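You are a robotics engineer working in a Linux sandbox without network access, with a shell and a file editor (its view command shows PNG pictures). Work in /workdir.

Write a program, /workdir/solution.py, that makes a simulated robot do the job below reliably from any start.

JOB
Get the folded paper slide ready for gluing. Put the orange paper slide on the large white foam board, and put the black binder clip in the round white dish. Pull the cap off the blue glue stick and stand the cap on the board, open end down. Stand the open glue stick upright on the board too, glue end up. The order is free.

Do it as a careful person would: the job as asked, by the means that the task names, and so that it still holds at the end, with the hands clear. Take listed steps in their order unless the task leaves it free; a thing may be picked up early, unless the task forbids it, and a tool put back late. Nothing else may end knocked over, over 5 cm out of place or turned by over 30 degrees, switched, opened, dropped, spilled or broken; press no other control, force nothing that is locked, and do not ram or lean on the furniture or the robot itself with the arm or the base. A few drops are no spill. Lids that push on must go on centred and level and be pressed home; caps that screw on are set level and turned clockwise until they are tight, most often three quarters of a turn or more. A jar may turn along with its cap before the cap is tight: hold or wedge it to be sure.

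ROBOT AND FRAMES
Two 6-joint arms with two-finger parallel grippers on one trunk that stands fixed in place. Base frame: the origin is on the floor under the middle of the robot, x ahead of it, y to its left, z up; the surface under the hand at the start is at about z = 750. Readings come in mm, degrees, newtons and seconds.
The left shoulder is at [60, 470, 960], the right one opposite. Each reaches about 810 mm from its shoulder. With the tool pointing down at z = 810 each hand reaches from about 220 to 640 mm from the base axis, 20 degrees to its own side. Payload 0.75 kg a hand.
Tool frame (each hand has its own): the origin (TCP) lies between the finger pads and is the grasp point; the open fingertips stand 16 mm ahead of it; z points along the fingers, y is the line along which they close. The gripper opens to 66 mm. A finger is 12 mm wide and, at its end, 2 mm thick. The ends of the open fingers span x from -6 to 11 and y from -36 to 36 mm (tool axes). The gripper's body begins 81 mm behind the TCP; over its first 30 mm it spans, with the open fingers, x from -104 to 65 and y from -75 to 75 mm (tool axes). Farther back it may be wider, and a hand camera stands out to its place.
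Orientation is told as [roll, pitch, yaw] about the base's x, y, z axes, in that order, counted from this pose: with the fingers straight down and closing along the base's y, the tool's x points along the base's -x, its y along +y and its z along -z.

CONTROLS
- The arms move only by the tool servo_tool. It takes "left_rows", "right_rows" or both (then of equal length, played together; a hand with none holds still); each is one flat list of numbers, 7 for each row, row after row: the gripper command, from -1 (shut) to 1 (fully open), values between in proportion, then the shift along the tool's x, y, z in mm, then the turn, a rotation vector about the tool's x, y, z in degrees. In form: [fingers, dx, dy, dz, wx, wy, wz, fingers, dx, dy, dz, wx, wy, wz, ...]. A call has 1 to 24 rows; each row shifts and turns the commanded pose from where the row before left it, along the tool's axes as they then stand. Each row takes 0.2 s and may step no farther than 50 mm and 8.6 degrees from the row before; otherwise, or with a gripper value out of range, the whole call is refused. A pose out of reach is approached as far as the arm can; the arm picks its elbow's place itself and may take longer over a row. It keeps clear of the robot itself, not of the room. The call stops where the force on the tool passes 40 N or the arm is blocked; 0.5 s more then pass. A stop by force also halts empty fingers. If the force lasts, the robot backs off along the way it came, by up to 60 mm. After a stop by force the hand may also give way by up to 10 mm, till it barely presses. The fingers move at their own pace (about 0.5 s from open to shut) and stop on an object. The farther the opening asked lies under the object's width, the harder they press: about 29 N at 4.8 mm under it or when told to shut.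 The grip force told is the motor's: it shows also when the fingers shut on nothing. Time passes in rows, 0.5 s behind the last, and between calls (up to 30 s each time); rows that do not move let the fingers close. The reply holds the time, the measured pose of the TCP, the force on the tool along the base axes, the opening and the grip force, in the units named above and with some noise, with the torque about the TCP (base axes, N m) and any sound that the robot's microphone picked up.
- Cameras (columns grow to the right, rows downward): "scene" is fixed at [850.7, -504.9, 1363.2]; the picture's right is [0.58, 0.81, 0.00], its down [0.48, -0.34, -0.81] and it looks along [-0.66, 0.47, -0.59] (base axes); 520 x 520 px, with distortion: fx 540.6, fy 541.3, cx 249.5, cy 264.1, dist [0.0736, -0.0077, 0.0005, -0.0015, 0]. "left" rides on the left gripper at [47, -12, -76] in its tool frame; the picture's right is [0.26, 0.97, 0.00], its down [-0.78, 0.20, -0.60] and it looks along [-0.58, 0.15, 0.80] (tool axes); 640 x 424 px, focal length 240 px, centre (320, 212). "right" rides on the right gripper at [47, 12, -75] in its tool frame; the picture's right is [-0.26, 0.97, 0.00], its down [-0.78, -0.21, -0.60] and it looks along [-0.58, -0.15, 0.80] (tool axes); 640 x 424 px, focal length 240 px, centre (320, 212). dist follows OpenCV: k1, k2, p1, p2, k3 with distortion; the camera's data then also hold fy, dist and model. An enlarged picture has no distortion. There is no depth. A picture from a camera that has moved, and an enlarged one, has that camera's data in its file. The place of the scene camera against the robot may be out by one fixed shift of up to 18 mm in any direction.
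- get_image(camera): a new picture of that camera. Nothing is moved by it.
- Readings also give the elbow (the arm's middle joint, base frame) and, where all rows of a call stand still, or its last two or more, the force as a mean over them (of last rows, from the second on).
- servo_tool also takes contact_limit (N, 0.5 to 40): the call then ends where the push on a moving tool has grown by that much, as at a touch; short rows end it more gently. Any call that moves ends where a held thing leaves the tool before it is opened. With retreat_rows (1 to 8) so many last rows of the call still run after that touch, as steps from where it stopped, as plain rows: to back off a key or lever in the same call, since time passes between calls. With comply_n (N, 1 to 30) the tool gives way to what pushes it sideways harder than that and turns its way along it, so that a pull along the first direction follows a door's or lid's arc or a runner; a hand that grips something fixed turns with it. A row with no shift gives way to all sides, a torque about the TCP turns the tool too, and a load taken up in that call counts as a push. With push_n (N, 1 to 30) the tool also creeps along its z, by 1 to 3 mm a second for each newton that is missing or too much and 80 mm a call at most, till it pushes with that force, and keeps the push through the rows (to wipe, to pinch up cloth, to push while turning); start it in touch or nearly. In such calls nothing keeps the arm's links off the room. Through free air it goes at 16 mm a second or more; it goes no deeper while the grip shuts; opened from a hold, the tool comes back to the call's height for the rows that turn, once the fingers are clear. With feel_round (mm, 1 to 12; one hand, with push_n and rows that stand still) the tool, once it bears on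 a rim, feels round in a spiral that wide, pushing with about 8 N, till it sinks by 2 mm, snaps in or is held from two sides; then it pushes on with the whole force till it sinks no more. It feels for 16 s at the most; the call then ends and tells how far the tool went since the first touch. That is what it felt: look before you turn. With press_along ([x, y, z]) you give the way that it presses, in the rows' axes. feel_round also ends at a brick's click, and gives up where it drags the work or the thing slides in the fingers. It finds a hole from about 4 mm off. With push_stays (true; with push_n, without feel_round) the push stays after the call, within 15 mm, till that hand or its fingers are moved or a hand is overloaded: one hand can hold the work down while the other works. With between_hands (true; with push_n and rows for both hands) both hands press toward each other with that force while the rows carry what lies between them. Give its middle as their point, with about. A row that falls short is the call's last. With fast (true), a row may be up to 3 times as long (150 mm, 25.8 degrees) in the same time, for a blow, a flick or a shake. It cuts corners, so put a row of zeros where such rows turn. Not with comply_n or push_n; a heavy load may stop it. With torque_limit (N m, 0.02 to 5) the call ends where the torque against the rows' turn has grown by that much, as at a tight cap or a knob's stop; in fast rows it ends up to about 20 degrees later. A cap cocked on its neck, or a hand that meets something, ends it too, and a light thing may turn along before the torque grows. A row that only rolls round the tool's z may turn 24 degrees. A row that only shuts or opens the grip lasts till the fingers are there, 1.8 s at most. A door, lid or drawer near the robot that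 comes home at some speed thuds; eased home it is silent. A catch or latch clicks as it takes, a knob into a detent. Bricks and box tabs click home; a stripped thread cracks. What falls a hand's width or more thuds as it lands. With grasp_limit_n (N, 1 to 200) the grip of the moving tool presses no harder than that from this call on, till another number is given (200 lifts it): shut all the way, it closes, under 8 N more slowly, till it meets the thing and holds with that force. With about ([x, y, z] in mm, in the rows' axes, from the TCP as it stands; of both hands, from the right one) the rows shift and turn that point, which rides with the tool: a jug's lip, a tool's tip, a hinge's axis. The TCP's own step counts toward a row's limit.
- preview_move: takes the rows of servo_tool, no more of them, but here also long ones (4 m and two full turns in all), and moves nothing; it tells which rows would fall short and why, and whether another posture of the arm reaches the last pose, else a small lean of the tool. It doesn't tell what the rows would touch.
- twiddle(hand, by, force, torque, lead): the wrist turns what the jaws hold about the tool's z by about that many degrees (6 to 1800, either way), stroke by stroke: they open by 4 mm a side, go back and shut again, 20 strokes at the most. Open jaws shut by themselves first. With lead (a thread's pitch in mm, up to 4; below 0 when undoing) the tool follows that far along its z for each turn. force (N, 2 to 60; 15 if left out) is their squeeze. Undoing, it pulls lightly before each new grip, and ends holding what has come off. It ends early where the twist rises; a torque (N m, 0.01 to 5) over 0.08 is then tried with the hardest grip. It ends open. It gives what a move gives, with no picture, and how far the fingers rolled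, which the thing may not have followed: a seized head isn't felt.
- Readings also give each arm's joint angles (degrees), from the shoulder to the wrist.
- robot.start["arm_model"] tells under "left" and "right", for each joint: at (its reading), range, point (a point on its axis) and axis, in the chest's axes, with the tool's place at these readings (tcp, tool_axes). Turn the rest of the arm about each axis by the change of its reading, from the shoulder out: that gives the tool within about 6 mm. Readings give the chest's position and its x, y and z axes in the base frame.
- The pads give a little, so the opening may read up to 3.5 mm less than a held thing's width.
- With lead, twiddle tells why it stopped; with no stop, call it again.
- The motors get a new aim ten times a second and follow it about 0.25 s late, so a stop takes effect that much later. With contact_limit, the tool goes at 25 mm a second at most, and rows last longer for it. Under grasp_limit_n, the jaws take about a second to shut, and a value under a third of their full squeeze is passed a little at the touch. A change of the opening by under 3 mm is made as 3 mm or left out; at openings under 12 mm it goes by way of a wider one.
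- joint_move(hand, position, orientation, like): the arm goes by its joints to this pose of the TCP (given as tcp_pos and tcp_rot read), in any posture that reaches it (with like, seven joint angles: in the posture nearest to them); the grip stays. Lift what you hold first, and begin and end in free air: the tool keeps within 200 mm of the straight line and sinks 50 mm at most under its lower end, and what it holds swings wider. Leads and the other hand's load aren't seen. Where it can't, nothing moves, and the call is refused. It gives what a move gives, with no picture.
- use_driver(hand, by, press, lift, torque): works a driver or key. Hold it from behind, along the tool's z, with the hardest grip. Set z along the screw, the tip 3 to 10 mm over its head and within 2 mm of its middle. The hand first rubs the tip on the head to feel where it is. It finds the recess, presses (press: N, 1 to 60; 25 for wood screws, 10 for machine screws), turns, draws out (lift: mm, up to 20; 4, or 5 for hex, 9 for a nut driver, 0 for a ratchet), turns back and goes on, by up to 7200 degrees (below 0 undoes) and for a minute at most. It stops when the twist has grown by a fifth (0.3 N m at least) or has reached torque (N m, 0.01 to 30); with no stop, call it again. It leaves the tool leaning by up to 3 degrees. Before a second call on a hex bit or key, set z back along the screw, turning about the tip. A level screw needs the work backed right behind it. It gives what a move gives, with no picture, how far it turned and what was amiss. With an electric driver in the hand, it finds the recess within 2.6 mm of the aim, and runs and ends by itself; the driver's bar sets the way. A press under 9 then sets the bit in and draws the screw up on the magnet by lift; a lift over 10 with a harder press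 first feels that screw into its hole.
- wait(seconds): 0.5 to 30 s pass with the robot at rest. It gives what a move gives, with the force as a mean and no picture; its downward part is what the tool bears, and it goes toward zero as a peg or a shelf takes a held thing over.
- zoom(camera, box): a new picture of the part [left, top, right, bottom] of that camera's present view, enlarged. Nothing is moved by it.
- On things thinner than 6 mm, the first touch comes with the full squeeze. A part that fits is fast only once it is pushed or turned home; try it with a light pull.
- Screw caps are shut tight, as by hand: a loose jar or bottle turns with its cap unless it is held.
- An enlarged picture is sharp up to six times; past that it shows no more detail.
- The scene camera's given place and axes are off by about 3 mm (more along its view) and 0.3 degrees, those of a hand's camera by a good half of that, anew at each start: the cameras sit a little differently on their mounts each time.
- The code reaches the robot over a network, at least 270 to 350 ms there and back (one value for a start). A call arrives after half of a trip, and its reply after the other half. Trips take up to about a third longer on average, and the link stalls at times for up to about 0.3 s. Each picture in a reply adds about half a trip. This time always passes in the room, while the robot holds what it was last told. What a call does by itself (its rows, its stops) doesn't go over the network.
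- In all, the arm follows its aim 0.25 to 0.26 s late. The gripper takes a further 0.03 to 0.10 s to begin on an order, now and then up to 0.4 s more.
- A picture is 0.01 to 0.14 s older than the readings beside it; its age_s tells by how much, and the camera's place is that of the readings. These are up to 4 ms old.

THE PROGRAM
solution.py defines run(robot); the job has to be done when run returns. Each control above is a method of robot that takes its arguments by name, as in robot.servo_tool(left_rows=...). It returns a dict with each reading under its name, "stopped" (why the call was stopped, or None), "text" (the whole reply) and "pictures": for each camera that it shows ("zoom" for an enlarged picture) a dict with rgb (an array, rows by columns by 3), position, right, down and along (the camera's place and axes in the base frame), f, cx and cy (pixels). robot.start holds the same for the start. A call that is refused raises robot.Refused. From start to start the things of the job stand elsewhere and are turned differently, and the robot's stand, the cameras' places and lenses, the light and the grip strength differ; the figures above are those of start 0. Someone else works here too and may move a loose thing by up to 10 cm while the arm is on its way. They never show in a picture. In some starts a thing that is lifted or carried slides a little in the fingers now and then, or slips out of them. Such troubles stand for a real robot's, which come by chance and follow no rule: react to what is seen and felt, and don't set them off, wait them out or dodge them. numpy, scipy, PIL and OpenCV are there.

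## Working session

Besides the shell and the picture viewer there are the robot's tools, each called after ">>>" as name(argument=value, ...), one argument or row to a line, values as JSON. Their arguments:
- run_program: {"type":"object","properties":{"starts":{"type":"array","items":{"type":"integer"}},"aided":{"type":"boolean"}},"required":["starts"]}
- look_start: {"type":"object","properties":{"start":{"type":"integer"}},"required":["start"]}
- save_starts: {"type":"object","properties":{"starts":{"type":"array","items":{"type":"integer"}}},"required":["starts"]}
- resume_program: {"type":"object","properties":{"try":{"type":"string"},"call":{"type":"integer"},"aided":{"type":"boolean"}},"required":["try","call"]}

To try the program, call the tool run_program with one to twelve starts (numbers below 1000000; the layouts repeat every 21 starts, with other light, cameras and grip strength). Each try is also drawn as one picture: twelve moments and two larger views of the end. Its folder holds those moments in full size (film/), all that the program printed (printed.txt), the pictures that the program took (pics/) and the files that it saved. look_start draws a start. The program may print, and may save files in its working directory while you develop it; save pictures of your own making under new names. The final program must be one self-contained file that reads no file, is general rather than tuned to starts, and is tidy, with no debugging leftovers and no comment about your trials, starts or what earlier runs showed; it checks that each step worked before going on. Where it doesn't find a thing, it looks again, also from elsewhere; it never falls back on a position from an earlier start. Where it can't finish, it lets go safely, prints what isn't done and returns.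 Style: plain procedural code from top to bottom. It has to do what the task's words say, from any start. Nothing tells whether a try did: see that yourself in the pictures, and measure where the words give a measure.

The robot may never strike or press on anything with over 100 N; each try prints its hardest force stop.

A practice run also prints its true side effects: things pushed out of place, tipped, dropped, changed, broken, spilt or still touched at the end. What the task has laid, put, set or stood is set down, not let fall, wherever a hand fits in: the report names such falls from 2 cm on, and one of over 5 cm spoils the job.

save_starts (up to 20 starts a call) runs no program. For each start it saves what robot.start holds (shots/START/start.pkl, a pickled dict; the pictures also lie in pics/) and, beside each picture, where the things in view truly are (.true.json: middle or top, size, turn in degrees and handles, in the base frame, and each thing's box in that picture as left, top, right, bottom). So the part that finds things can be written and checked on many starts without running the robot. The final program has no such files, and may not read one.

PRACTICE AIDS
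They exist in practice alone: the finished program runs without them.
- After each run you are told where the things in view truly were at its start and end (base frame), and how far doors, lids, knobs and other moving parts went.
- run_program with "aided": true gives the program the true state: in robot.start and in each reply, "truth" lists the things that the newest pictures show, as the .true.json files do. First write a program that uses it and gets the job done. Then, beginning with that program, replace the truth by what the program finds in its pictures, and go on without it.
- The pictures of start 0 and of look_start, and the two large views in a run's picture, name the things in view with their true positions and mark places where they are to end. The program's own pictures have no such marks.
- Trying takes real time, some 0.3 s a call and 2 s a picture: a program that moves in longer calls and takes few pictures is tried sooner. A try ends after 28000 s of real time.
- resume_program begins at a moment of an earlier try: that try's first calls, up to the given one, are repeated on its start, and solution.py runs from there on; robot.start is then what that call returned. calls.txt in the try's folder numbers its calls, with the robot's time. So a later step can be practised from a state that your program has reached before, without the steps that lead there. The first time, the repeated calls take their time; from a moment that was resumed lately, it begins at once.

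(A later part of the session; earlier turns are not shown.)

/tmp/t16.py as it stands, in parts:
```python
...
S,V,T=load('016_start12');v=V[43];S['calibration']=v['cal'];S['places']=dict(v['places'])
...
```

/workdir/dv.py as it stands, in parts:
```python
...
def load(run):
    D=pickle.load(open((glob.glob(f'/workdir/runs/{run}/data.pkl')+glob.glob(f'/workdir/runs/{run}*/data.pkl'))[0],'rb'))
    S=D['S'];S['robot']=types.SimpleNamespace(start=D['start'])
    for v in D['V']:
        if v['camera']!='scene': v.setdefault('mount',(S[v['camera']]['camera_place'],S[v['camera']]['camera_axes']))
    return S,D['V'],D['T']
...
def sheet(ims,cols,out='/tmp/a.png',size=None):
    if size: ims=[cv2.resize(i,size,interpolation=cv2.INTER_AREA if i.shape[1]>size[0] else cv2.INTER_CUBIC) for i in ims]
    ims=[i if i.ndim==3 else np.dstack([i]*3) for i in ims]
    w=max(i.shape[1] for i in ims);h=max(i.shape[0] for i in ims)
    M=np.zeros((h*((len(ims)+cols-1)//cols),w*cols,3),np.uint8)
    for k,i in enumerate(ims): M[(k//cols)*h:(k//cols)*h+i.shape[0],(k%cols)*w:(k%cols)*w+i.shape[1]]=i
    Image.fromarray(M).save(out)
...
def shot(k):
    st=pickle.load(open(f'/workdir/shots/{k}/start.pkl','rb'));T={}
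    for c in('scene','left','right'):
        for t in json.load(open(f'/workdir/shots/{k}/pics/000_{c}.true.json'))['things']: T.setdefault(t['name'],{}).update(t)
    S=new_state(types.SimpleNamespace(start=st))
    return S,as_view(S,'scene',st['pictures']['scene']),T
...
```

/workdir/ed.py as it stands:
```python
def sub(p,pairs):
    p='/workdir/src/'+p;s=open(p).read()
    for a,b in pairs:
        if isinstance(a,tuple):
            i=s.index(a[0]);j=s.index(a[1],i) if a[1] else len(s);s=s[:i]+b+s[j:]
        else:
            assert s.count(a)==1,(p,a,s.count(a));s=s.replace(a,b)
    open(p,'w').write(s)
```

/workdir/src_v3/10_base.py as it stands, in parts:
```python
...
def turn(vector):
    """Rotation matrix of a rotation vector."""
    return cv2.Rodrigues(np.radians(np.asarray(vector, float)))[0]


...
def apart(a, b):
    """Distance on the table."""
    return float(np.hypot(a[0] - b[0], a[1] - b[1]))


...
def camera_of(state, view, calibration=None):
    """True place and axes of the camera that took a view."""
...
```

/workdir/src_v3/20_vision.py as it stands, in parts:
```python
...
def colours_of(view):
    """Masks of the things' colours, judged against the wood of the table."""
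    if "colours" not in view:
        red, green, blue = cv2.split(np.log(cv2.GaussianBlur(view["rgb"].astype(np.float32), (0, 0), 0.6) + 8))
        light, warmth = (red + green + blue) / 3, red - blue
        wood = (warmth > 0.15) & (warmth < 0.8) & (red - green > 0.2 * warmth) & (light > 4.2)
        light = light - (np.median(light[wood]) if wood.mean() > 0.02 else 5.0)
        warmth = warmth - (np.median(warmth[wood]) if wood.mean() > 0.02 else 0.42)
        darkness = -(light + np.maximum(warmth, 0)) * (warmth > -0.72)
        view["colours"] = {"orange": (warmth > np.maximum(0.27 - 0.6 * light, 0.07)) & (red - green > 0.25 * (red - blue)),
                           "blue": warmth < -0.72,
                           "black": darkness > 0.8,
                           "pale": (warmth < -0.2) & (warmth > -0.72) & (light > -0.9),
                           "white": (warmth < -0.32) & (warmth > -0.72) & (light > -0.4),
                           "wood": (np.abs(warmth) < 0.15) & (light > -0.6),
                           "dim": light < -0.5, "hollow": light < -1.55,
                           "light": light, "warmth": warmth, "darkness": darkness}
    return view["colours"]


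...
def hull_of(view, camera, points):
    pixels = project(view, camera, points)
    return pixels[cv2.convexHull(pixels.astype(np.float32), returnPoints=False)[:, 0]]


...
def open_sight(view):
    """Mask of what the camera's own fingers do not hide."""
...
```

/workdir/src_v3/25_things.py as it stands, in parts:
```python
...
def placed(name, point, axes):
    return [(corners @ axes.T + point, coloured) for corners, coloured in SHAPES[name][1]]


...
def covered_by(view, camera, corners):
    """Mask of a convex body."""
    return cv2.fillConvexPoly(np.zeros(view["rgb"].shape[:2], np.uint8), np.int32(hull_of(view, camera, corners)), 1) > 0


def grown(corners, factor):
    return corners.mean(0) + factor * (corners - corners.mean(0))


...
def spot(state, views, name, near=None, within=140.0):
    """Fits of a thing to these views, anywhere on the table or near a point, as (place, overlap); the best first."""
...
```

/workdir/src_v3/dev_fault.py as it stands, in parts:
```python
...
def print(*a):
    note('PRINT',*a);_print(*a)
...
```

View /tmp/a.png

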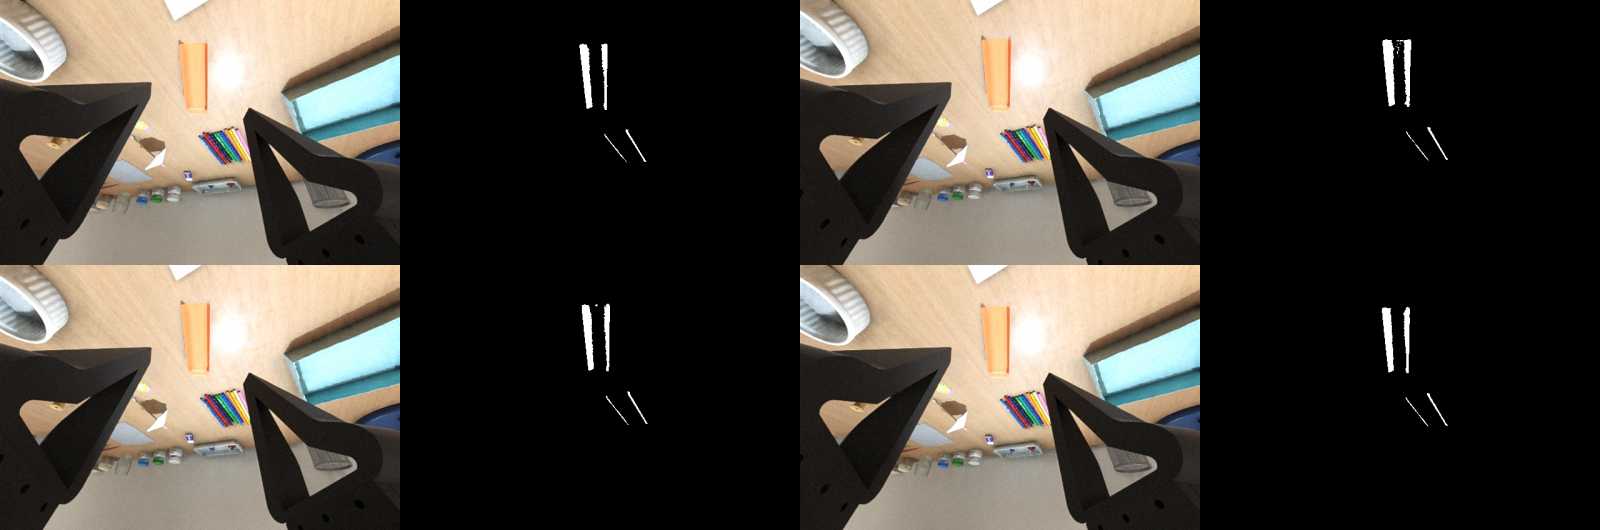

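```bash
cd /workdir && cat > /tmp/t20.py <<'EOF'
exec(open('dv.py').read())
import re,os
note=lambda *a:None
out=[]
for r in sorted(glob.glob('runs/01[4-9]_*/data.pkl')+glob.glob('runs/02*/data.pkl')):
    run=r[5:-9]
    try: S,V,T=load(run)
    except Exception as e: continue
    if not os.path.exists(f'runs/{run}/log.txt'): continue
    L=open(f'runs/{run}/log.txt').read().split('\n')
    got=[]
    for l in L:
        m=re.match(r"\d+ v(\d+) (\('slide',\) \[.*?\]|(left|right) [\d.]+|survey) slide \[(.*?)\] y(-?\d+) up1.0 ([\d.]+)",l)
        if m: got.append((int(m[1]),np.array(m[4].split(),float),float(m[5]),float(m[6])))
    if run=='020_start563': got=[(i,np.array([545,60,750.]),-24,o) for i,_,_,o in got[:8]]+[(2,np.array([548,60,750.]),-24,0)]
    for i,p,y,o in got[:9 if '563' in run else 5]:
        v=V[i];S['calibration']=v['cal']
        out.append(dict(run=run,i=i,v={k:x for k,x in v.items() if k in('rgb','camera','mount','opening','f','fy','cx','cy','dist','position')},cam=camera_of(S,v),place=(p,turn([0,0,y])),o=o))
pickle.dump(out,open('/tmp/slides.pkl','wb'));print(len(out))
EOF
python3 /tmp/t20.py; cat > /tmp/t21.py <<'EOF'
exec(open('dv.py').read())
D=pickle.load(open('/tmp/slides.pkl','rb'))
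rows=[]
for d in D:
    v=dict(d['v']);c=colours_of(v);parts=placed('slide',*d['place'])
    body=covered_by(v,d['cam'],parts[0][0]);inner=cv2.erode(np.uint8(body),np.ones((5,5)))>0;inner&=open_sight(v)
    allp=np.vstack([p for p,_ in parts]);ring=covered_by(v,d['cam'],grown(allp,1.8))&~(cv2.dilate(np.uint8(covered_by(v,d['cam'],allp)),np.ones((9,9)))>0)&open_sight(v)
    rows.append((c['orange'][inner].mean(),d['run'],d['i'],v['camera'],np.median(v['rgb'][inner],0),np.median(v['rgb'][ring],0),np.percentile(c['warmth'][inner],[5,50]),np.percentile(c['light'][inner],[50]),np.percentile(c['warmth'][ring],[50,99]),c['orange'][ring].mean()))
rows.sort(key=lambda r:r[0])
for r in rows[:16]: print('%.2f'%r[0],*r[1:-1],'%.2f'%r[-1])
print()
rows.sort(key=lambda r:-r[8][1])
for r in rows[:6]: print('%.2f'%r[0],*r[1:-1],'%.2f'%r[-1])
EOF
python3 /tmp/t21.py
```

```text
219
0.40 020_start563 53 left [255. 213. 146.] [252. 224. 194.] [0.15 0.23] [0.] [-0.05  0.02] 0.00
0.40 020_start563 55 left [255. 211. 145.] [250. 222. 192.] [0.16 0.24] [0.] [-0.05  0.01] 0.00
0.44 020_start563 40 left [255. 209. 143.] [247. 219. 190.] [0.17 0.25] [0.] [-0.05  0.01] 0.00
0.44 020_start563 42 left [255. 207. 142.] [246. 218. 189.] [0.17 0.25] [0.] [-0.05  0.01] 0.00
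0.44 020_start563 36 left [255. 207. 142.] [245. 218. 189.] [0.18 0.25] [0.] [-0.05  0.01] 0.00
0.53 020_start563 38 left [255. 203. 139.] [241. 214. 185.] [0.19 0.27] [0.01] [-0.05  0.01] 0.00
0.67 020_start563 2 scene [255. 204. 141.] [226. 204. 168.] [0.13 0.2 ] [0.15] [-0.09 -0.01] 0.00
0.70 020_start563 51 left [255. 198. 135.] [236. 209. 180.] [0.21 0.3 ] [0.01] [-0.04  0.02] 0.00
0.92 020_start243 42 scene [220. 139.  87.] [205. 216. 223.] [-0.1   0.54] [-0.18] [-0.39  0.07] 0.00
0.92 020_start243 37 left [255. 187. 126.] [231. 197. 165.] [0.25 0.34] [-0.03] [-0.01  0.39] 0.01
0.95 015_start19 2 scene [255. 196. 135.] [214. 186. 155.] [0.17 0.27] [0.1] [-0.03  0.02] 0.00
0.95 018_start19 2 scene [255. 196. 135.] [214. 186. 155.] [0.17 0.27] [0.1] [-0.03  0.02] 0.00
0.95 017_start19 2 scene [255. 195. 135.] [213. 186. 155.] [0.17 0.27] [0.1] [-0.03  0.02] 0.00
0.95 019_start19 2 scene [255. 195. 135.] [213. 186. 155.] [0.17 0.27] [0.1] [-0.03  0.02] 0.00
0.96 020_start243 2 scene [247. 180. 124.] [206. 184. 157.] [0.24 0.32] [0.06] [-0.07  0.02] 0.00
0.96 014_start6 32 left [255.  187.  128.5] [220. 192. 159.] [0.22 0.32] [0.03] [-0.03  0.46] 0.02

0.96 014_start6 32 left [255.  187.  128.5] [220. 192. 159.] [0.22 0.32] [0.03] [-0.03  0.46] 0.02
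0.92 020_start243 37 left [255. 187. 126.] [231. 197. 165.] [0.25 0.34] [-0.03] [-0.01  0.39] 0.01
0.99 014_start6 33 left [253. 169. 108.] [223. 193. 163.] [0.2  0.48] [-0.01] [-0.04  0.25] 0.00
1.00 014_start1 40 left [213. 135.  81.] [205. 211. 211.] [0.48 0.55] [-0.01] [-0.4   0.19] 0.00
1.00 014_start13 35 left [183. 112.  64.] [148. 132. 106.] [0.54 0.68] [-0.07] [0.01 0.17] 0.00
0.98 017_start12 64 left [213. 142.  94.] [162. 149. 135.] [0.46 0.53] [0.03] [-0.07  0.14] 0.00
```

```bash
cd /workdir && python3 - <<'EOF'
from ed import sub
sub('20_vision.py',[('''        red, green, blue = cv2.split(np.log(cv2.GaussianBlur(view["rgb"].astype(np.float32), (0, 0), 0.6) + 8))
        light, warmth = (red + green + blue) / 3, red - blue
''','''        red, green, blue = cv2.split(np.log(cv2.GaussianBlur(view["rgb"].astype(np.float32), (0, 0), 0.6) + 8))
        burnt_out = (red > np.log(255)) & (green < np.log(255))     # there the green tells how red it truly is
        red = np.where(burnt_out, np.maximum(red, blue + 1.85 * (green - blue)), red)
        light, warmth = (red + green + blue) / 3, red - blue
''')])
EOF
python3 /tmp/t21.py | head -9; cat > /tmp/t22.py <<'EOF'
exec(open('dv.py').read())
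note=lambda *a:None
S,V,T=load('020_start351');ims=[]
for i in (2,13,47):
    v=V[i];c=colours_of(v);im=v['rgb'][220:500,230:510];ims+=[im,np.uint8(c['white']*155+c['pale']*100)[220:500,230:510]]
    S['calibration']=v['cal'];cam=camera_of(S,v)
    b=covered_by(v,cam,placed('board',np.array([322,198,750.]),np.eye(3))[0][0])
    print(np.percentile(c['warmth'][b],[5,50,80,95]),np.percentile(c['light'][b],[5,50,95]),np.median(v['rgb'][b],0))
sheet(ims,6)
EOF
python3 /tmp/t22.py
```

```text
0.92 020_start243 42 scene [220. 139.  87.] [205. 216. 223.] [-0.1   0.54] [-0.18] [-0.39  0.07] 0.00
0.96 020_start243 2 scene [247. 180. 124.] [206. 184. 157.] [0.25 0.32] [0.06] [-0.07  0.02] 0.00
0.98 020_start563 2 scene [255. 204. 141.] [226. 204. 168.] [0.23 0.29] [0.17] [-0.09 -0.01] 0.00
0.98 014_start7 2 scene [223. 148.  97.] [183. 155. 127.] [0.29 0.37] [0.07] [-0.07  0.01] 0.00
0.98 020_start243 37 left [255. 187. 126.] [231. 197. 165.] [0.31 0.37] [-0.02] [-0.01  0.39] 0.03
0.98 015_start16 2 scene [207. 136.  85.] [166. 149. 122.] [0.45 0.51] [0.02] [-0.05 -0.01] 0.00
0.98 016_start16 2 scene [207. 136.  85.] [166. 149. 122.] [0.45 0.51] [0.02] [-0.05 -0.01] 0.00
0.98 017_start12 64 left [213. 142.  94.] [162. 149. 135.] [0.46 0.53] [0.03] [-0.07  0.14] 0.00
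0.98 020_start132 44 left [191. 115.  68.] [179. 190. 195.] [0.52 0.62] [-0.01] [-0.44  0.08] 0.00
[-0.36 -0.34 -0.31 -0.3 ] [-1.24 -1.11  0.37] [53. 52. 51.]
[-0.38 -0.33 -0.31 -0.29] [-1.24 -1.14  0.31] [55. 54. 53.]
[-0.4  -0.33 -0.3  -0.28] [-1.23 -1.13  0.32] [55. 54. 54.]
```

View /tmp/a.png

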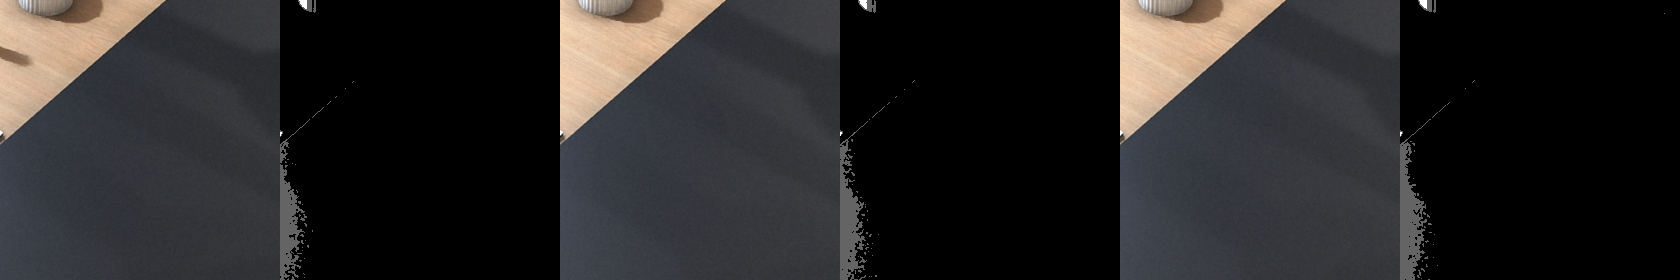

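```bash
cd /workdir && cat > /tmp/t22.py <<'EOF'
exec(open('dv.py').read())
note=lambda *a:None
S,V,T=load('020_start351');ims=[]
for i in (2,47):
    v=V[i];c=colours_of(v);im=v['rgb'].copy()
    S['calibration']=v['cal'];cam=camera_of(S,v)
    cv2.polylines(im,[np.int32(hull_of(v,cam,placed('board',np.array([322,198,750.]),np.eye(3))[0][0]))],True,(255,0,0))
    ims+=[im,np.uint8(c['white']*155+c['pale']*100)]
print(v['position'])
sheet(ims,4,size=(390,390))
EOF
python3 /tmp/t22.py; head -12 runs/020_start351/log.txt | cut -c1-130
```

```text
[-154.2  495.9 1381.2]
15 v2 survey board [292.6 159.8 750. ] y88 up1.0 0.80
15 v2 survey dish [ 376. -184.  750.] y0 up1.0 0.86
15 v2 survey clip [495.  -25.9 750. ] y24 up1.0 0.87
15 v2 survey shut stick [382.8 -38.1 750. ] y0 up1.0 0.80
26 v3 ('board',) [292.6 159.8 752.5] board [324.8 194.7 750. ] y-0 up1.0 0.95
30 v4 ('board',) [324.8 194.7 752.5] board [326.  194.2 750. ] y-1 up1.0 0.96
40 v5 ('open stick', 'shut stick') [382.8 -38.1 818. ] shut stick [382.9 -39.6 750. ] y0 up1.0 0.79
51 v6 both shut stick [380.4 -38.3 750. ] y0 up1.0 0.82
51 v6 plan shut stick left [377.9 -35.8 832.8] [ 0.5  -0.5  -0.71] goals_for
68 v7 left 110.00 shut stick [381.5 -39.2 750. ] y0 up1.0 0.83
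71 v8 left 45.00 shut stick [381.3 -39.2 750. ] y0 up1.0 0.88
80 v8 gripped 19.50 [0.14 0.32 0.5 ]
```

View /tmp/a.png

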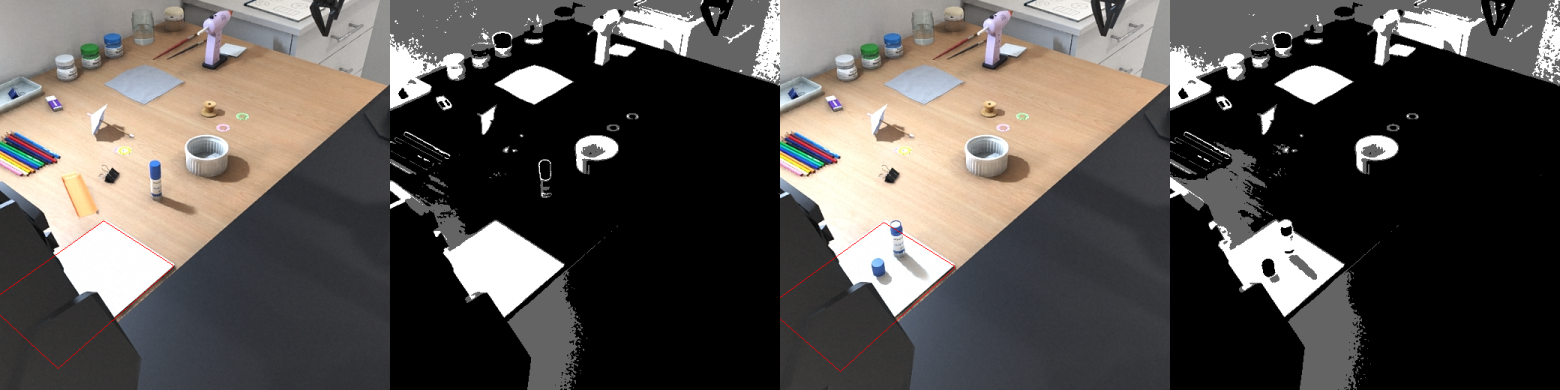

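```bash
cd /workdir && python3 - <<'EOF'
import glob,json,re
seen={}
for f in sorted(glob.glob('runs/*/pics/*scene.json'))+glob.glob('shots/*/pics/000_scene.json'):
    k=int(re.search(r'(?:start|shots/)(\d+)',f)[1])
    if k not in seen:
        j=json.load(open(f));seen[k]=[round(x) for x in j['position']]+[round(j['f'])]
print(*[f'{k}:{v}' for k,v in sorted(seen.items())],sep=' ')
EOF
for r in runs/020*; do echo $r $(awk '$1<30 && $3=="survey"{print $4,$NF}' $r/log.txt) unmatched $(grep -c unmatched $r/log.txt); done
```

```text
0:[851, -505, 1363, 541] 1:[625, -437, 1500, 554] 2:[741, 326, 1521, 605] 3:[-57, 453, 1553, 621] 4:[581, -376, 1548, 626] 5:[736, -264, 1478, 648] 6:[810, 605, 1796, 716] 7:[826, -206, 1556, 577] 8:[556, -374, 1565, 533] 9:[-176, 441, 1526, 551] 10:[-146, 510, 1393, 520] 11:[574, -538, 1340, 654] 12:[370, -700, 1344, 524] 13:[-237, 448, 1444, 516] 14:[326, 1101, 1500, 716] 15:[751, -342, 1428, 618] 16:[597, -644, 1327, 486] 17:[804, 566, 1344, 635] 18:[718, 330, 1530, 633] 19:[844, 134, 1420, 608] 132:[727, 506, 1434, 688] 243:[767, -356, 1461, 626] 351:[-154, 496, 1381, 662] 457:[590, 285, 1582, 567] 563:[786, 505, 1432, 643] 669:[754, 535, 1334, 656] 775:[-1, -353, 1513, 617] 1001:[446, 745, 1380, 608]
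runs/020_start1001 board 0.99 dish 0.88 slide 0.92 clip 0.88 shut 0.89 unmatched 2
runs/020_start132 board 1.00 dish 0.93 slide 0.93 clip 0.92 shut 0.93 unmatched 2
runs/020_start243 board 0.98 dish 0.80 slide 0.85 clip 0.92 shut 0.85 unmatched 1
runs/020_start351 board 0.80 dish 0.86 clip 0.87 shut 0.80 unmatched 4
runs/020_start457 board 1.00 dish 0.85 slide 0.96 clip 0.91 shut 0.83 unmatched 2
runs/020_start563 board 0.98 dish 0.76 clip 0.90 shut 0.91 unmatched 2
runs/020_start669 board 1.00 dish 0.83 slide 0.90 clip 0.91 shut 0.88 unmatched 6
runs/020_start775 board 0.99 dish 0.93 slide 0.91 clip 0.87 shut 0.77 unmatched 2
```

>>> save_starts(
  starts=[2002,2024,2046,2068,2090,2112,2134,2156,2178,2200,2222,2244,2266,2288,2332,2354,2376,2398,2420,2442],
)

```text
shots/2002: start.pkl, pics/000_scene.true.json, pics/000_right.true.json, pics/000_left.true.json
shots/2024: start.pkl, pics/000_scene.true.json, pics/000_right.true.json, pics/000_left.true.json
shots/2046: start.pkl, pics/000_scene.true.json, pics/000_right.true.json, pics/000_left.true.json
shots/2068: start.pkl, pics/000_scene.true.json, pics/000_right.true.json, pics/000_left.true.json
shots/2090: start.pkl, pics/000_scene.true.json, pics/000_right.true.json, pics/000_left.true.json
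shots/2112: start.pkl, pics/000_scene.true.json, pics/000_right.true.json, pics/000_left.true.json
shots/2134: start.pkl, pics/000_scene.true.json, pics/000_right.true.json, pics/000_left.true.json
shots/2156: start.pkl, pics/000_scene.true.json, pics/000_right.true.json, pics/000_left.true.json
shots/2178: start.pkl, pics/000_scene.true.json, pics/000_right.true.json, pics/000_left.true.json
shots/2200: start.pkl, pics/000_scene.true.json, pics/000_right.true.json, pics/000_left.true.json
shots/2222: start.pkl, pics/000_scene.true.json, pics/000_right.true.json, pics/000_left.true.json
shots/2244: start.pkl, pics/000_scene.true.json, pics/000_right.true.json, pics/000_left.true.json
shots/2266: start.pkl, pics/000_scene.true.json, pics/000_right.true.json, pics/000_left.true.json
shots/2288: start.pkl, pics/000_scene.true.json, pics/000_right.true.json, pics/000_left.true.json
shots/2332: start.pkl, pics/000_scene.true.json, pics/000_right.true.json, pics/000_left.true.json
shots/2354: start.pkl, pics/000_scene.true.json, pics/000_right.true.json, pics/000_left.true.json
shots/2376: start.pkl, pics/000_scene.true.json, pics/000_right.true.json, pics/000_left.true.json
shots/2398: start.pkl, pics/000_scene.true.json, pics/000_right.true.json, pics/000_left.true.json
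shots/2420: start.pkl, pics/000_scene.true.json, pics/000_right.true.json, pics/000_left.true.json
shots/2442: start.pkl, pics/000_scene.true.json, pics/000_right.true.json, pics/000_left.true.json
```

```bash
cd /workdir && cat > /tmp/t23.py <<'EOF'
exec(open('dv.py').read())
note=lambda *a:None
import os
ks=[int(k) for k in sys.argv[1:]] or sorted(k for k in map(int,os.listdir('shots')) if k>1000)
N={'board':'foam base board','dish':'ramekin','slide':'paper slide','clip':'binder clip','shut stick':'glue stick'}
ims=[]
for k in ks:
    S,v,T=shot(k);out=[]
    for n,t in N.items():
        f=spot(S,[v],n);f=[x for x in f if x[1]>.5]
        tr=T.get(t,{});tr=tr.get('centre') or tr.get('top')
        if f and f[0][1]>.65: S['places'][n]=f[0][0]
        out.append('%s %s'%(n[:5],' '.join('%.2f/%s'%(o,'%.0f'%apart(p[0],tr) if tr else '?') for p,o in f[:2])))
    print(k,np.int32(v['position']),' | '.join(out));ims.append(v['rgb'])
sheet(ims,5,size=(300,300))
EOF
python3 /tmp/t23.py
```

```text
2002 [ 806 -319 1515] board 0.98/17 | dish 0.87/17 | slide 0.93/18 | clip 0.95/16 | shut  0.86/16 0.80/129
2024 [ 667  345 1495] board 1.00/15 | dish 0.90/13 | slide 0.94/12 | clip 0.90/12 | shut  0.88/12 0.79/99
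2046 [ 657 -596 1380] board 0.98/24 | dish 0.90/17 | slide 0.79/27 | clip 0.91/20 | shut  0.84/19 0.70/154
2068 [ 721 -441 1535] board  | dish 0.81/10 | slide 0.86/14 | clip 0.94/11 | shut  0.80/12 0.77/119
2090 [ 869  593 1756] board 0.99/11 | dish 0.82/10 | slide 0.95/13 | clip  | shut  0.85/11 0.80/127
2112 [ 765  340 1427] board 1.00/11 | dish 0.79/15 | slide 0.92/12 | clip 0.92/13 | shut  0.89/13 0.76/137
2134 [ 795 -248 1615] board 0.98/11 | dish 0.83/10 | slide 0.95/13 | clip 0.94/10 | shut  0.81/11 0.72/113
2156 [ 769 -200 1474] board 0.98/4 | dish 0.83/4 | slide 0.95/7 | clip 0.92/7 | shut  0.89/5 0.78/111
2178 [ 696  388 1498] board 0.94/13 | dish 0.70/14 | slide 0.86/11 | clip 0.91/14 | shut  0.83/14 0.77/109
2200 [ 725 -261 1542] board 0.99/7 | dish 0.86/7 | slide 0.96/10 | clip 0.96/8 | shut  0.84/7 0.72/107
2222 [ 877  429 1402] board 1.00/2 | dish 0.83/4 | slide 0.92/2 | clip 0.94/6 | shut  0.93/5 0.68/133
2244 [ 857 -278 1384] board 0.98/13 | dish 0.89/11 | slide 0.91/13 | clip 0.96/11 | shut  0.89/11 0.77/127
2266 [ 587  560 1355] board 0.98/10 | dish 0.87/13 | slide 0.94/11 | clip 0.93/11 | shut  0.90/13 0.70/129
2288 [ 720  370 1480] board 0.99/6 | dish 0.80/3 | slide 0.88/6 | clip 0.95/4 | shut  0.90/3 0.77/112
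2332 [ 850  267 1468] board 0.98/4 | dish 0.86/2 | slide 0.96/2 | clip 0.95/2 | shut  0.91/2 0.77/115
2354 [ 857  259 1434] board 1.00/4 | dish 0.85/4 | slide 0.96/6 | clip 0.91/3 | shut  0.92/4 0.75/125
2376 [ 601  672 1385] board 0.97/15 | dish 0.88/15 | slide 0.91/16 | clip 0.91/13 | shut  0.88/15 0.72/148
2398 [-126  487 1470] board 0.94/11 | dish 0.91/15 | slide 0.92/16 | clip 0.90/14 | shut  0.75/121 0.69/13
2420 [ 709 -370 1412] board 0.99/16 | dish 0.86/10 | slide 0.91/15 | clip 0.89/13 | shut  0.88/12 0.78/130
2442 [-116  451 1471] board 0.91/25 | dish 0.89/28 | slide 0.98/22 | clip 0.92/28 | shut  0.82/28 0.75/157
```

View /tmp/a.png

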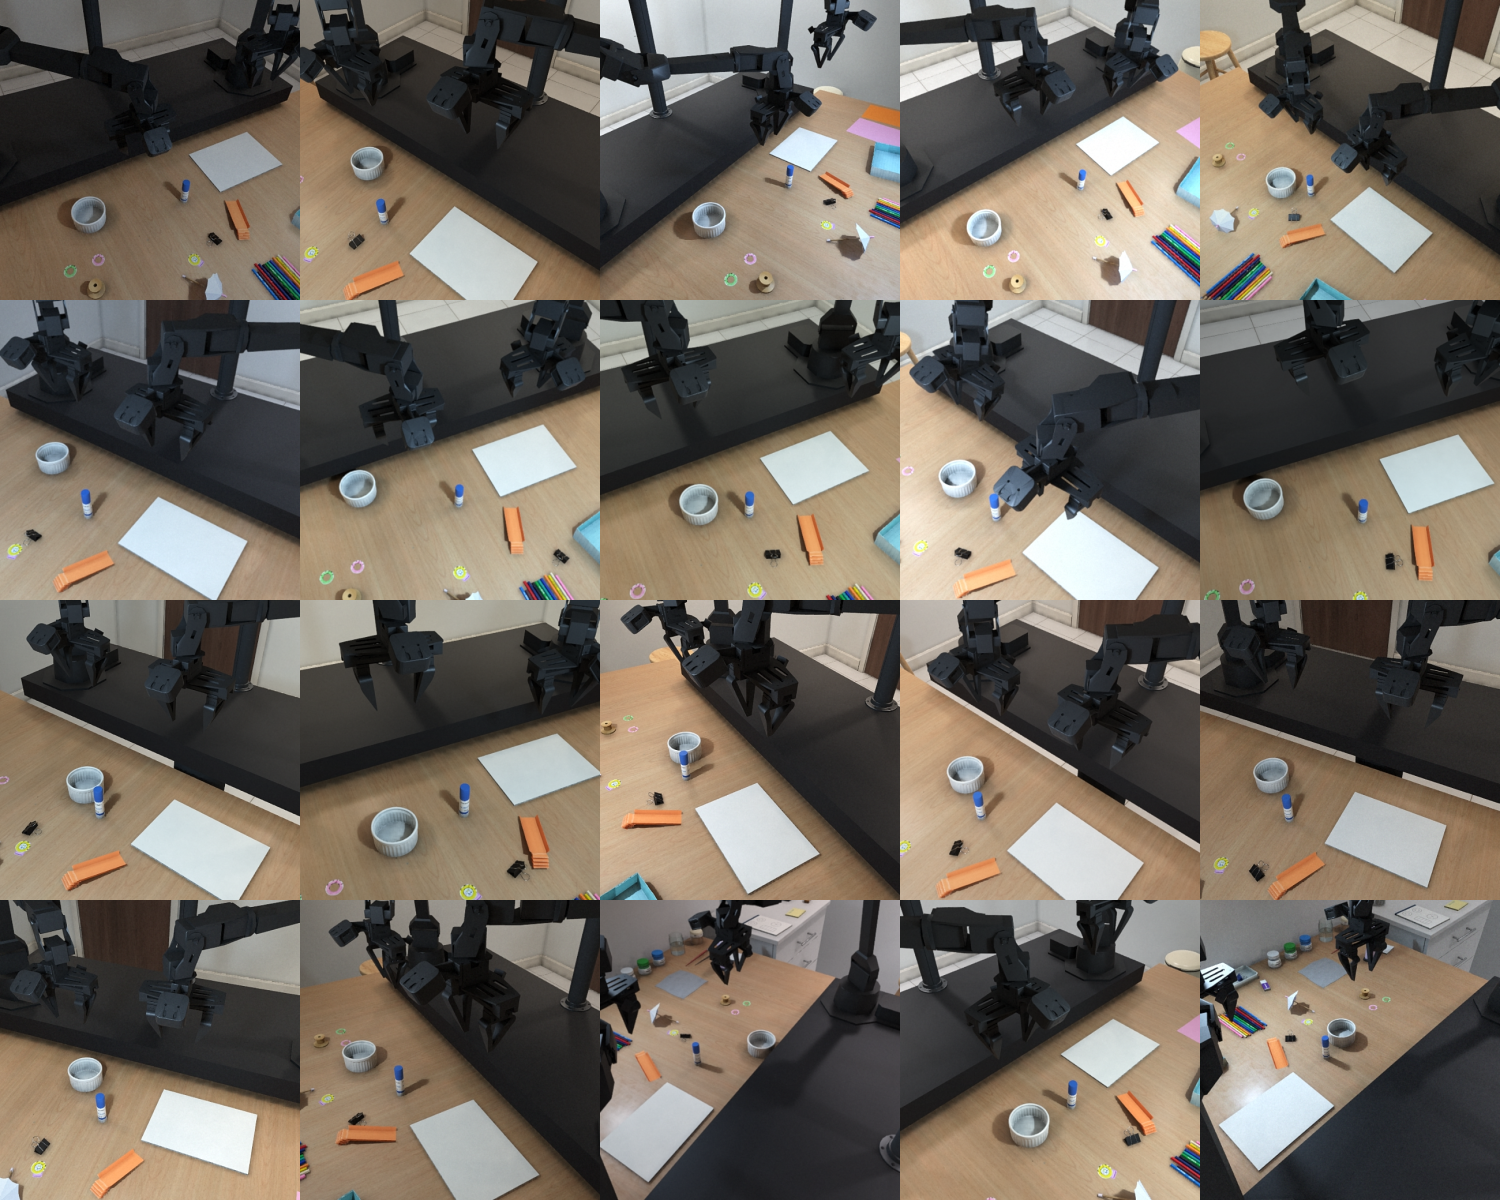

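```bash
cd /workdir && cat > /tmp/t24.py <<'EOF'
exec(open('dv.py').read())
note=lambda *a:None
ims=[]
for k,n,t in ((2068,'board','foam base board'),(2090,'clip','binder clip'),(2178,'dish','ramekin')):
    S,v,T=shot(k);c=colours_of(v)
    b=[x for x in json.load(open(f'shots/{k}/pics/000_scene.true.json'))['things'] if x['name']==t][0]['box']
    cx,cy=(b[0]+b[2])//2,(b[1]+b[3])//2;h=max(b[2]-b[0],b[3]-b[1])//2+12;cx,cy,h=int(cx),int(cy),int(h)
    w=np.s_[max(0,cy-h):cy+h,max(0,cx-h):cx+h]
    print(k,v['rgb'][cy,cx],c['warmth'][cy,cx],c['light'][cy,cx],c['darkness'][cy,cx],v['rgb'][cy+h-3,cx-h+3])
    ims+=[v['rgb'][w],np.uint8(np.clip(c['darkness']*200,0,255))[w] if n=='clip' else np.uint8(c['white']*155+c['pale']*100)[w]]
sheet(ims,6,size=(240,240))
EOF
python3 /tmp/t24.py
```

```text
Traceback (most recent call last):
  File "/tmp/t24.py", line 6, in <module>
    b=[x for x in json.load(open(f'shots/{k}/pics/000_scene.true.json'))['things'] if x['name']==t][0]['box']
      ~~~~~~~~~~~~~~~~~~~~~~~~~~~~~~~~~~~~~~~~~~~~~~~~~~~~~~~~~~~~~~~~~~~~~~~~~~~~~~~~~~~~~~~~~~~~~~~~^^^^^^^
KeyError: 'box'
```

View /tmp/a.png

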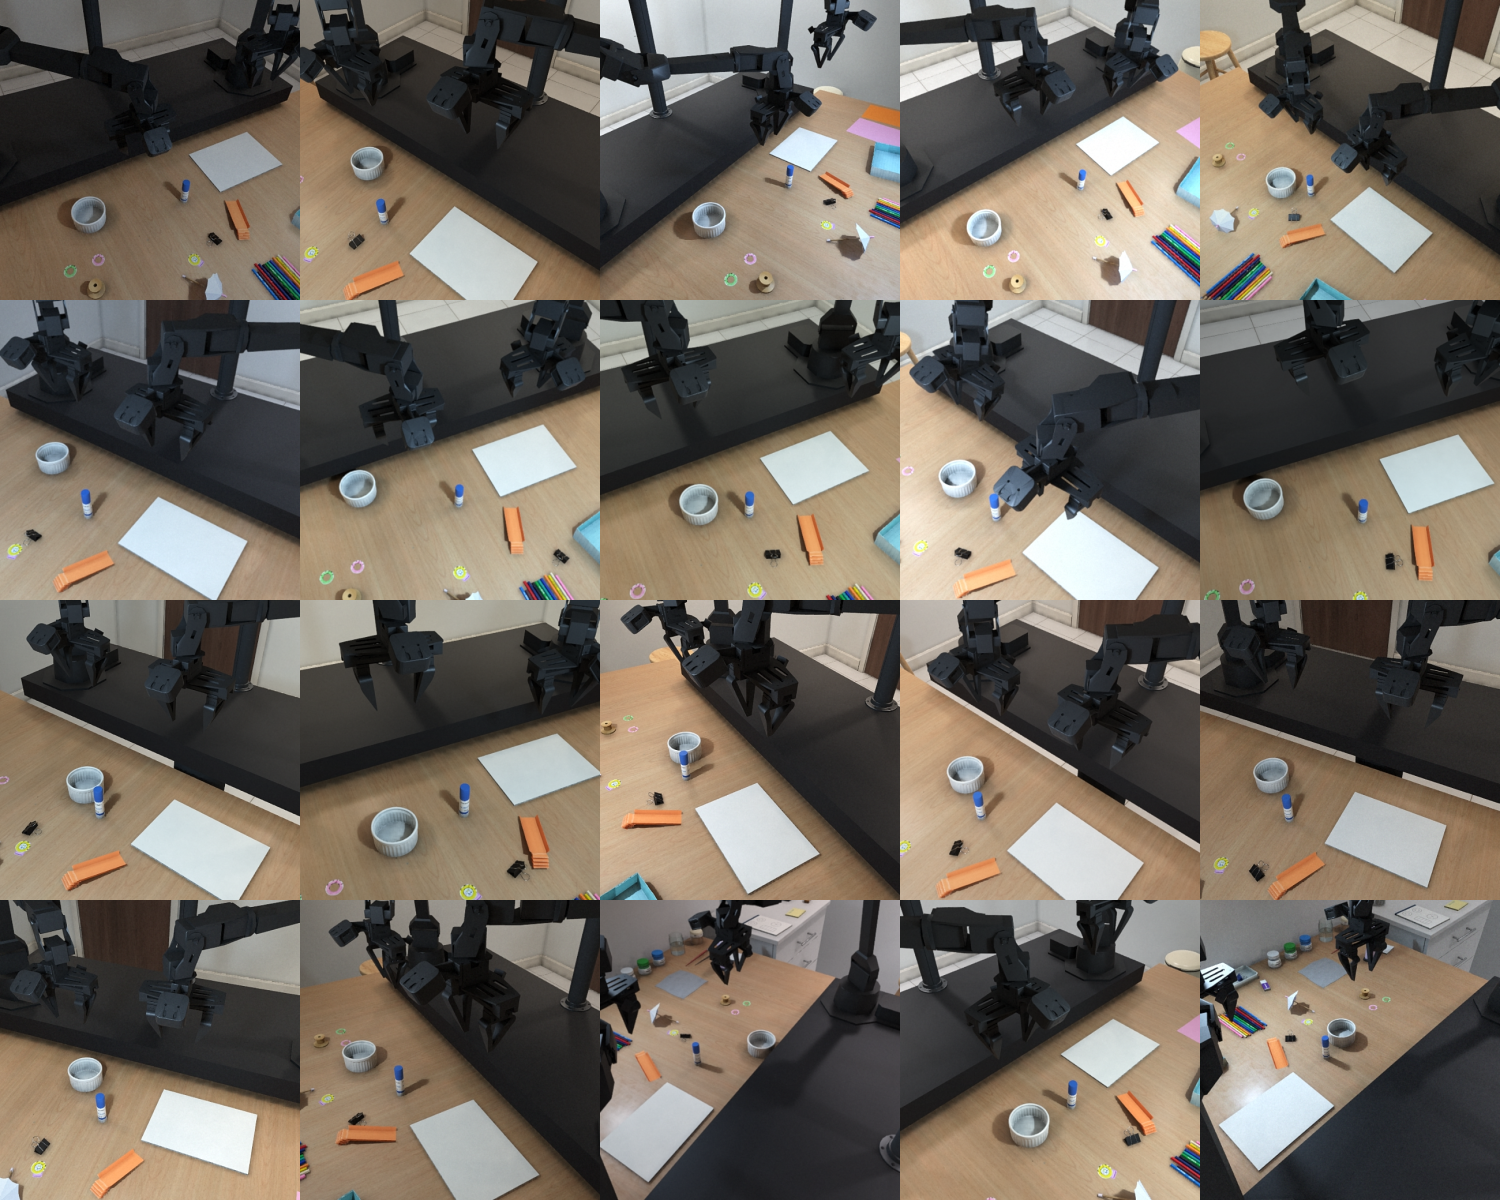

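```bash
cd /workdir && python3 - <<'EOF'
s=open('/tmp/t24.py').read()
s=s.replace("if x['name']==t][0]['box']","if x['name']==t][0];b=[y for z,y in b.items() if 'box' in z or 'pix' in z or 'px' in z][0]")
open('/tmp/t24.py','w').write(s)
EOF
python3 /tmp/t24.py || head -c 600 shots/2068/pics/000_scene.true.json
```

```text
{"time_s": 0.0, "things": [{"name": "paper slide", "centre": [506.0, 63.0, 761.0], "corners": [[561.0, 55.0, 757.0], [450.0, 108.0, 758.0], [435.0, 73.0, 758.0], [550.0, 29.0, 757.0]], "top_z": 776.0, "own_corners": [[450.0, 108.0, 758.0], [435.0, 73.0, 758.0], [544.0, 32.0, 750.0], [555.0, 57.0, 750.0]], "lies_open": 0.75, "box": [374, 312, 424, 376]}, {"name": "foam base board", "top": [320.0, 200.0, 755.0], "size": [230.0, 160.0], "yaw": -90.0}, {"name": "binder clip", "centre": [497.0, -30.0, 758.0], "size": [19.0, 32.0, 13.0], "yaw": -104.0, "tilt": 0, "foot_top_z": [751.0, 764.0], "box":Traceback (most recent call last):
  File "/tmp/t24.py", line 6, in <module>
    b=[x for x in json.load(open(f'shots/{k}/pics/000_scene.true.json'))['things'] if x['name']==t][0];b=[y for z,y in b.items() if 'box' in z or 'pix' in z or 'px' in z][0]
                                                                                                         ~~~~~~~~~~~~~~~~~~~~~~~~~~~~~~~~~~~~~~~~~~~~~~~~~~~~~~~~~~~~~~~~~^^^
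IndexError: list index out of range
```

```bash
cd /workdir && sed -i "s/if x\['name'\]==t\]\[0\];b=.*/if x['name']==t and 'box' in x][0]['box']/" /tmp/t24.py && python3 /tmp/t24.py
```

```text
2068 [255 255 255] -0.2956965 0.32409048 -0.32409048 [199 173 146]Traceback (most recent call last):
  File "/tmp/t24.py", line 6, in <module>
    b=[x for x in json.load(open(f'shots/{k}/pics/000_scene.true.json'))['things'] if x['name']==t and 'box' in x][0]['box']
      ~~~~~~~~~~~~~~~~~~~~~~~~~~~~~~~~~~~~~~~~~~~~~~~~~~~~~~~~~~~~~~~~~~~~~~~~~~~~~~~~~~~~~~~~~~~~~~~~~~~~~~~~~~~~^^^
IndexError: list index out of range
```

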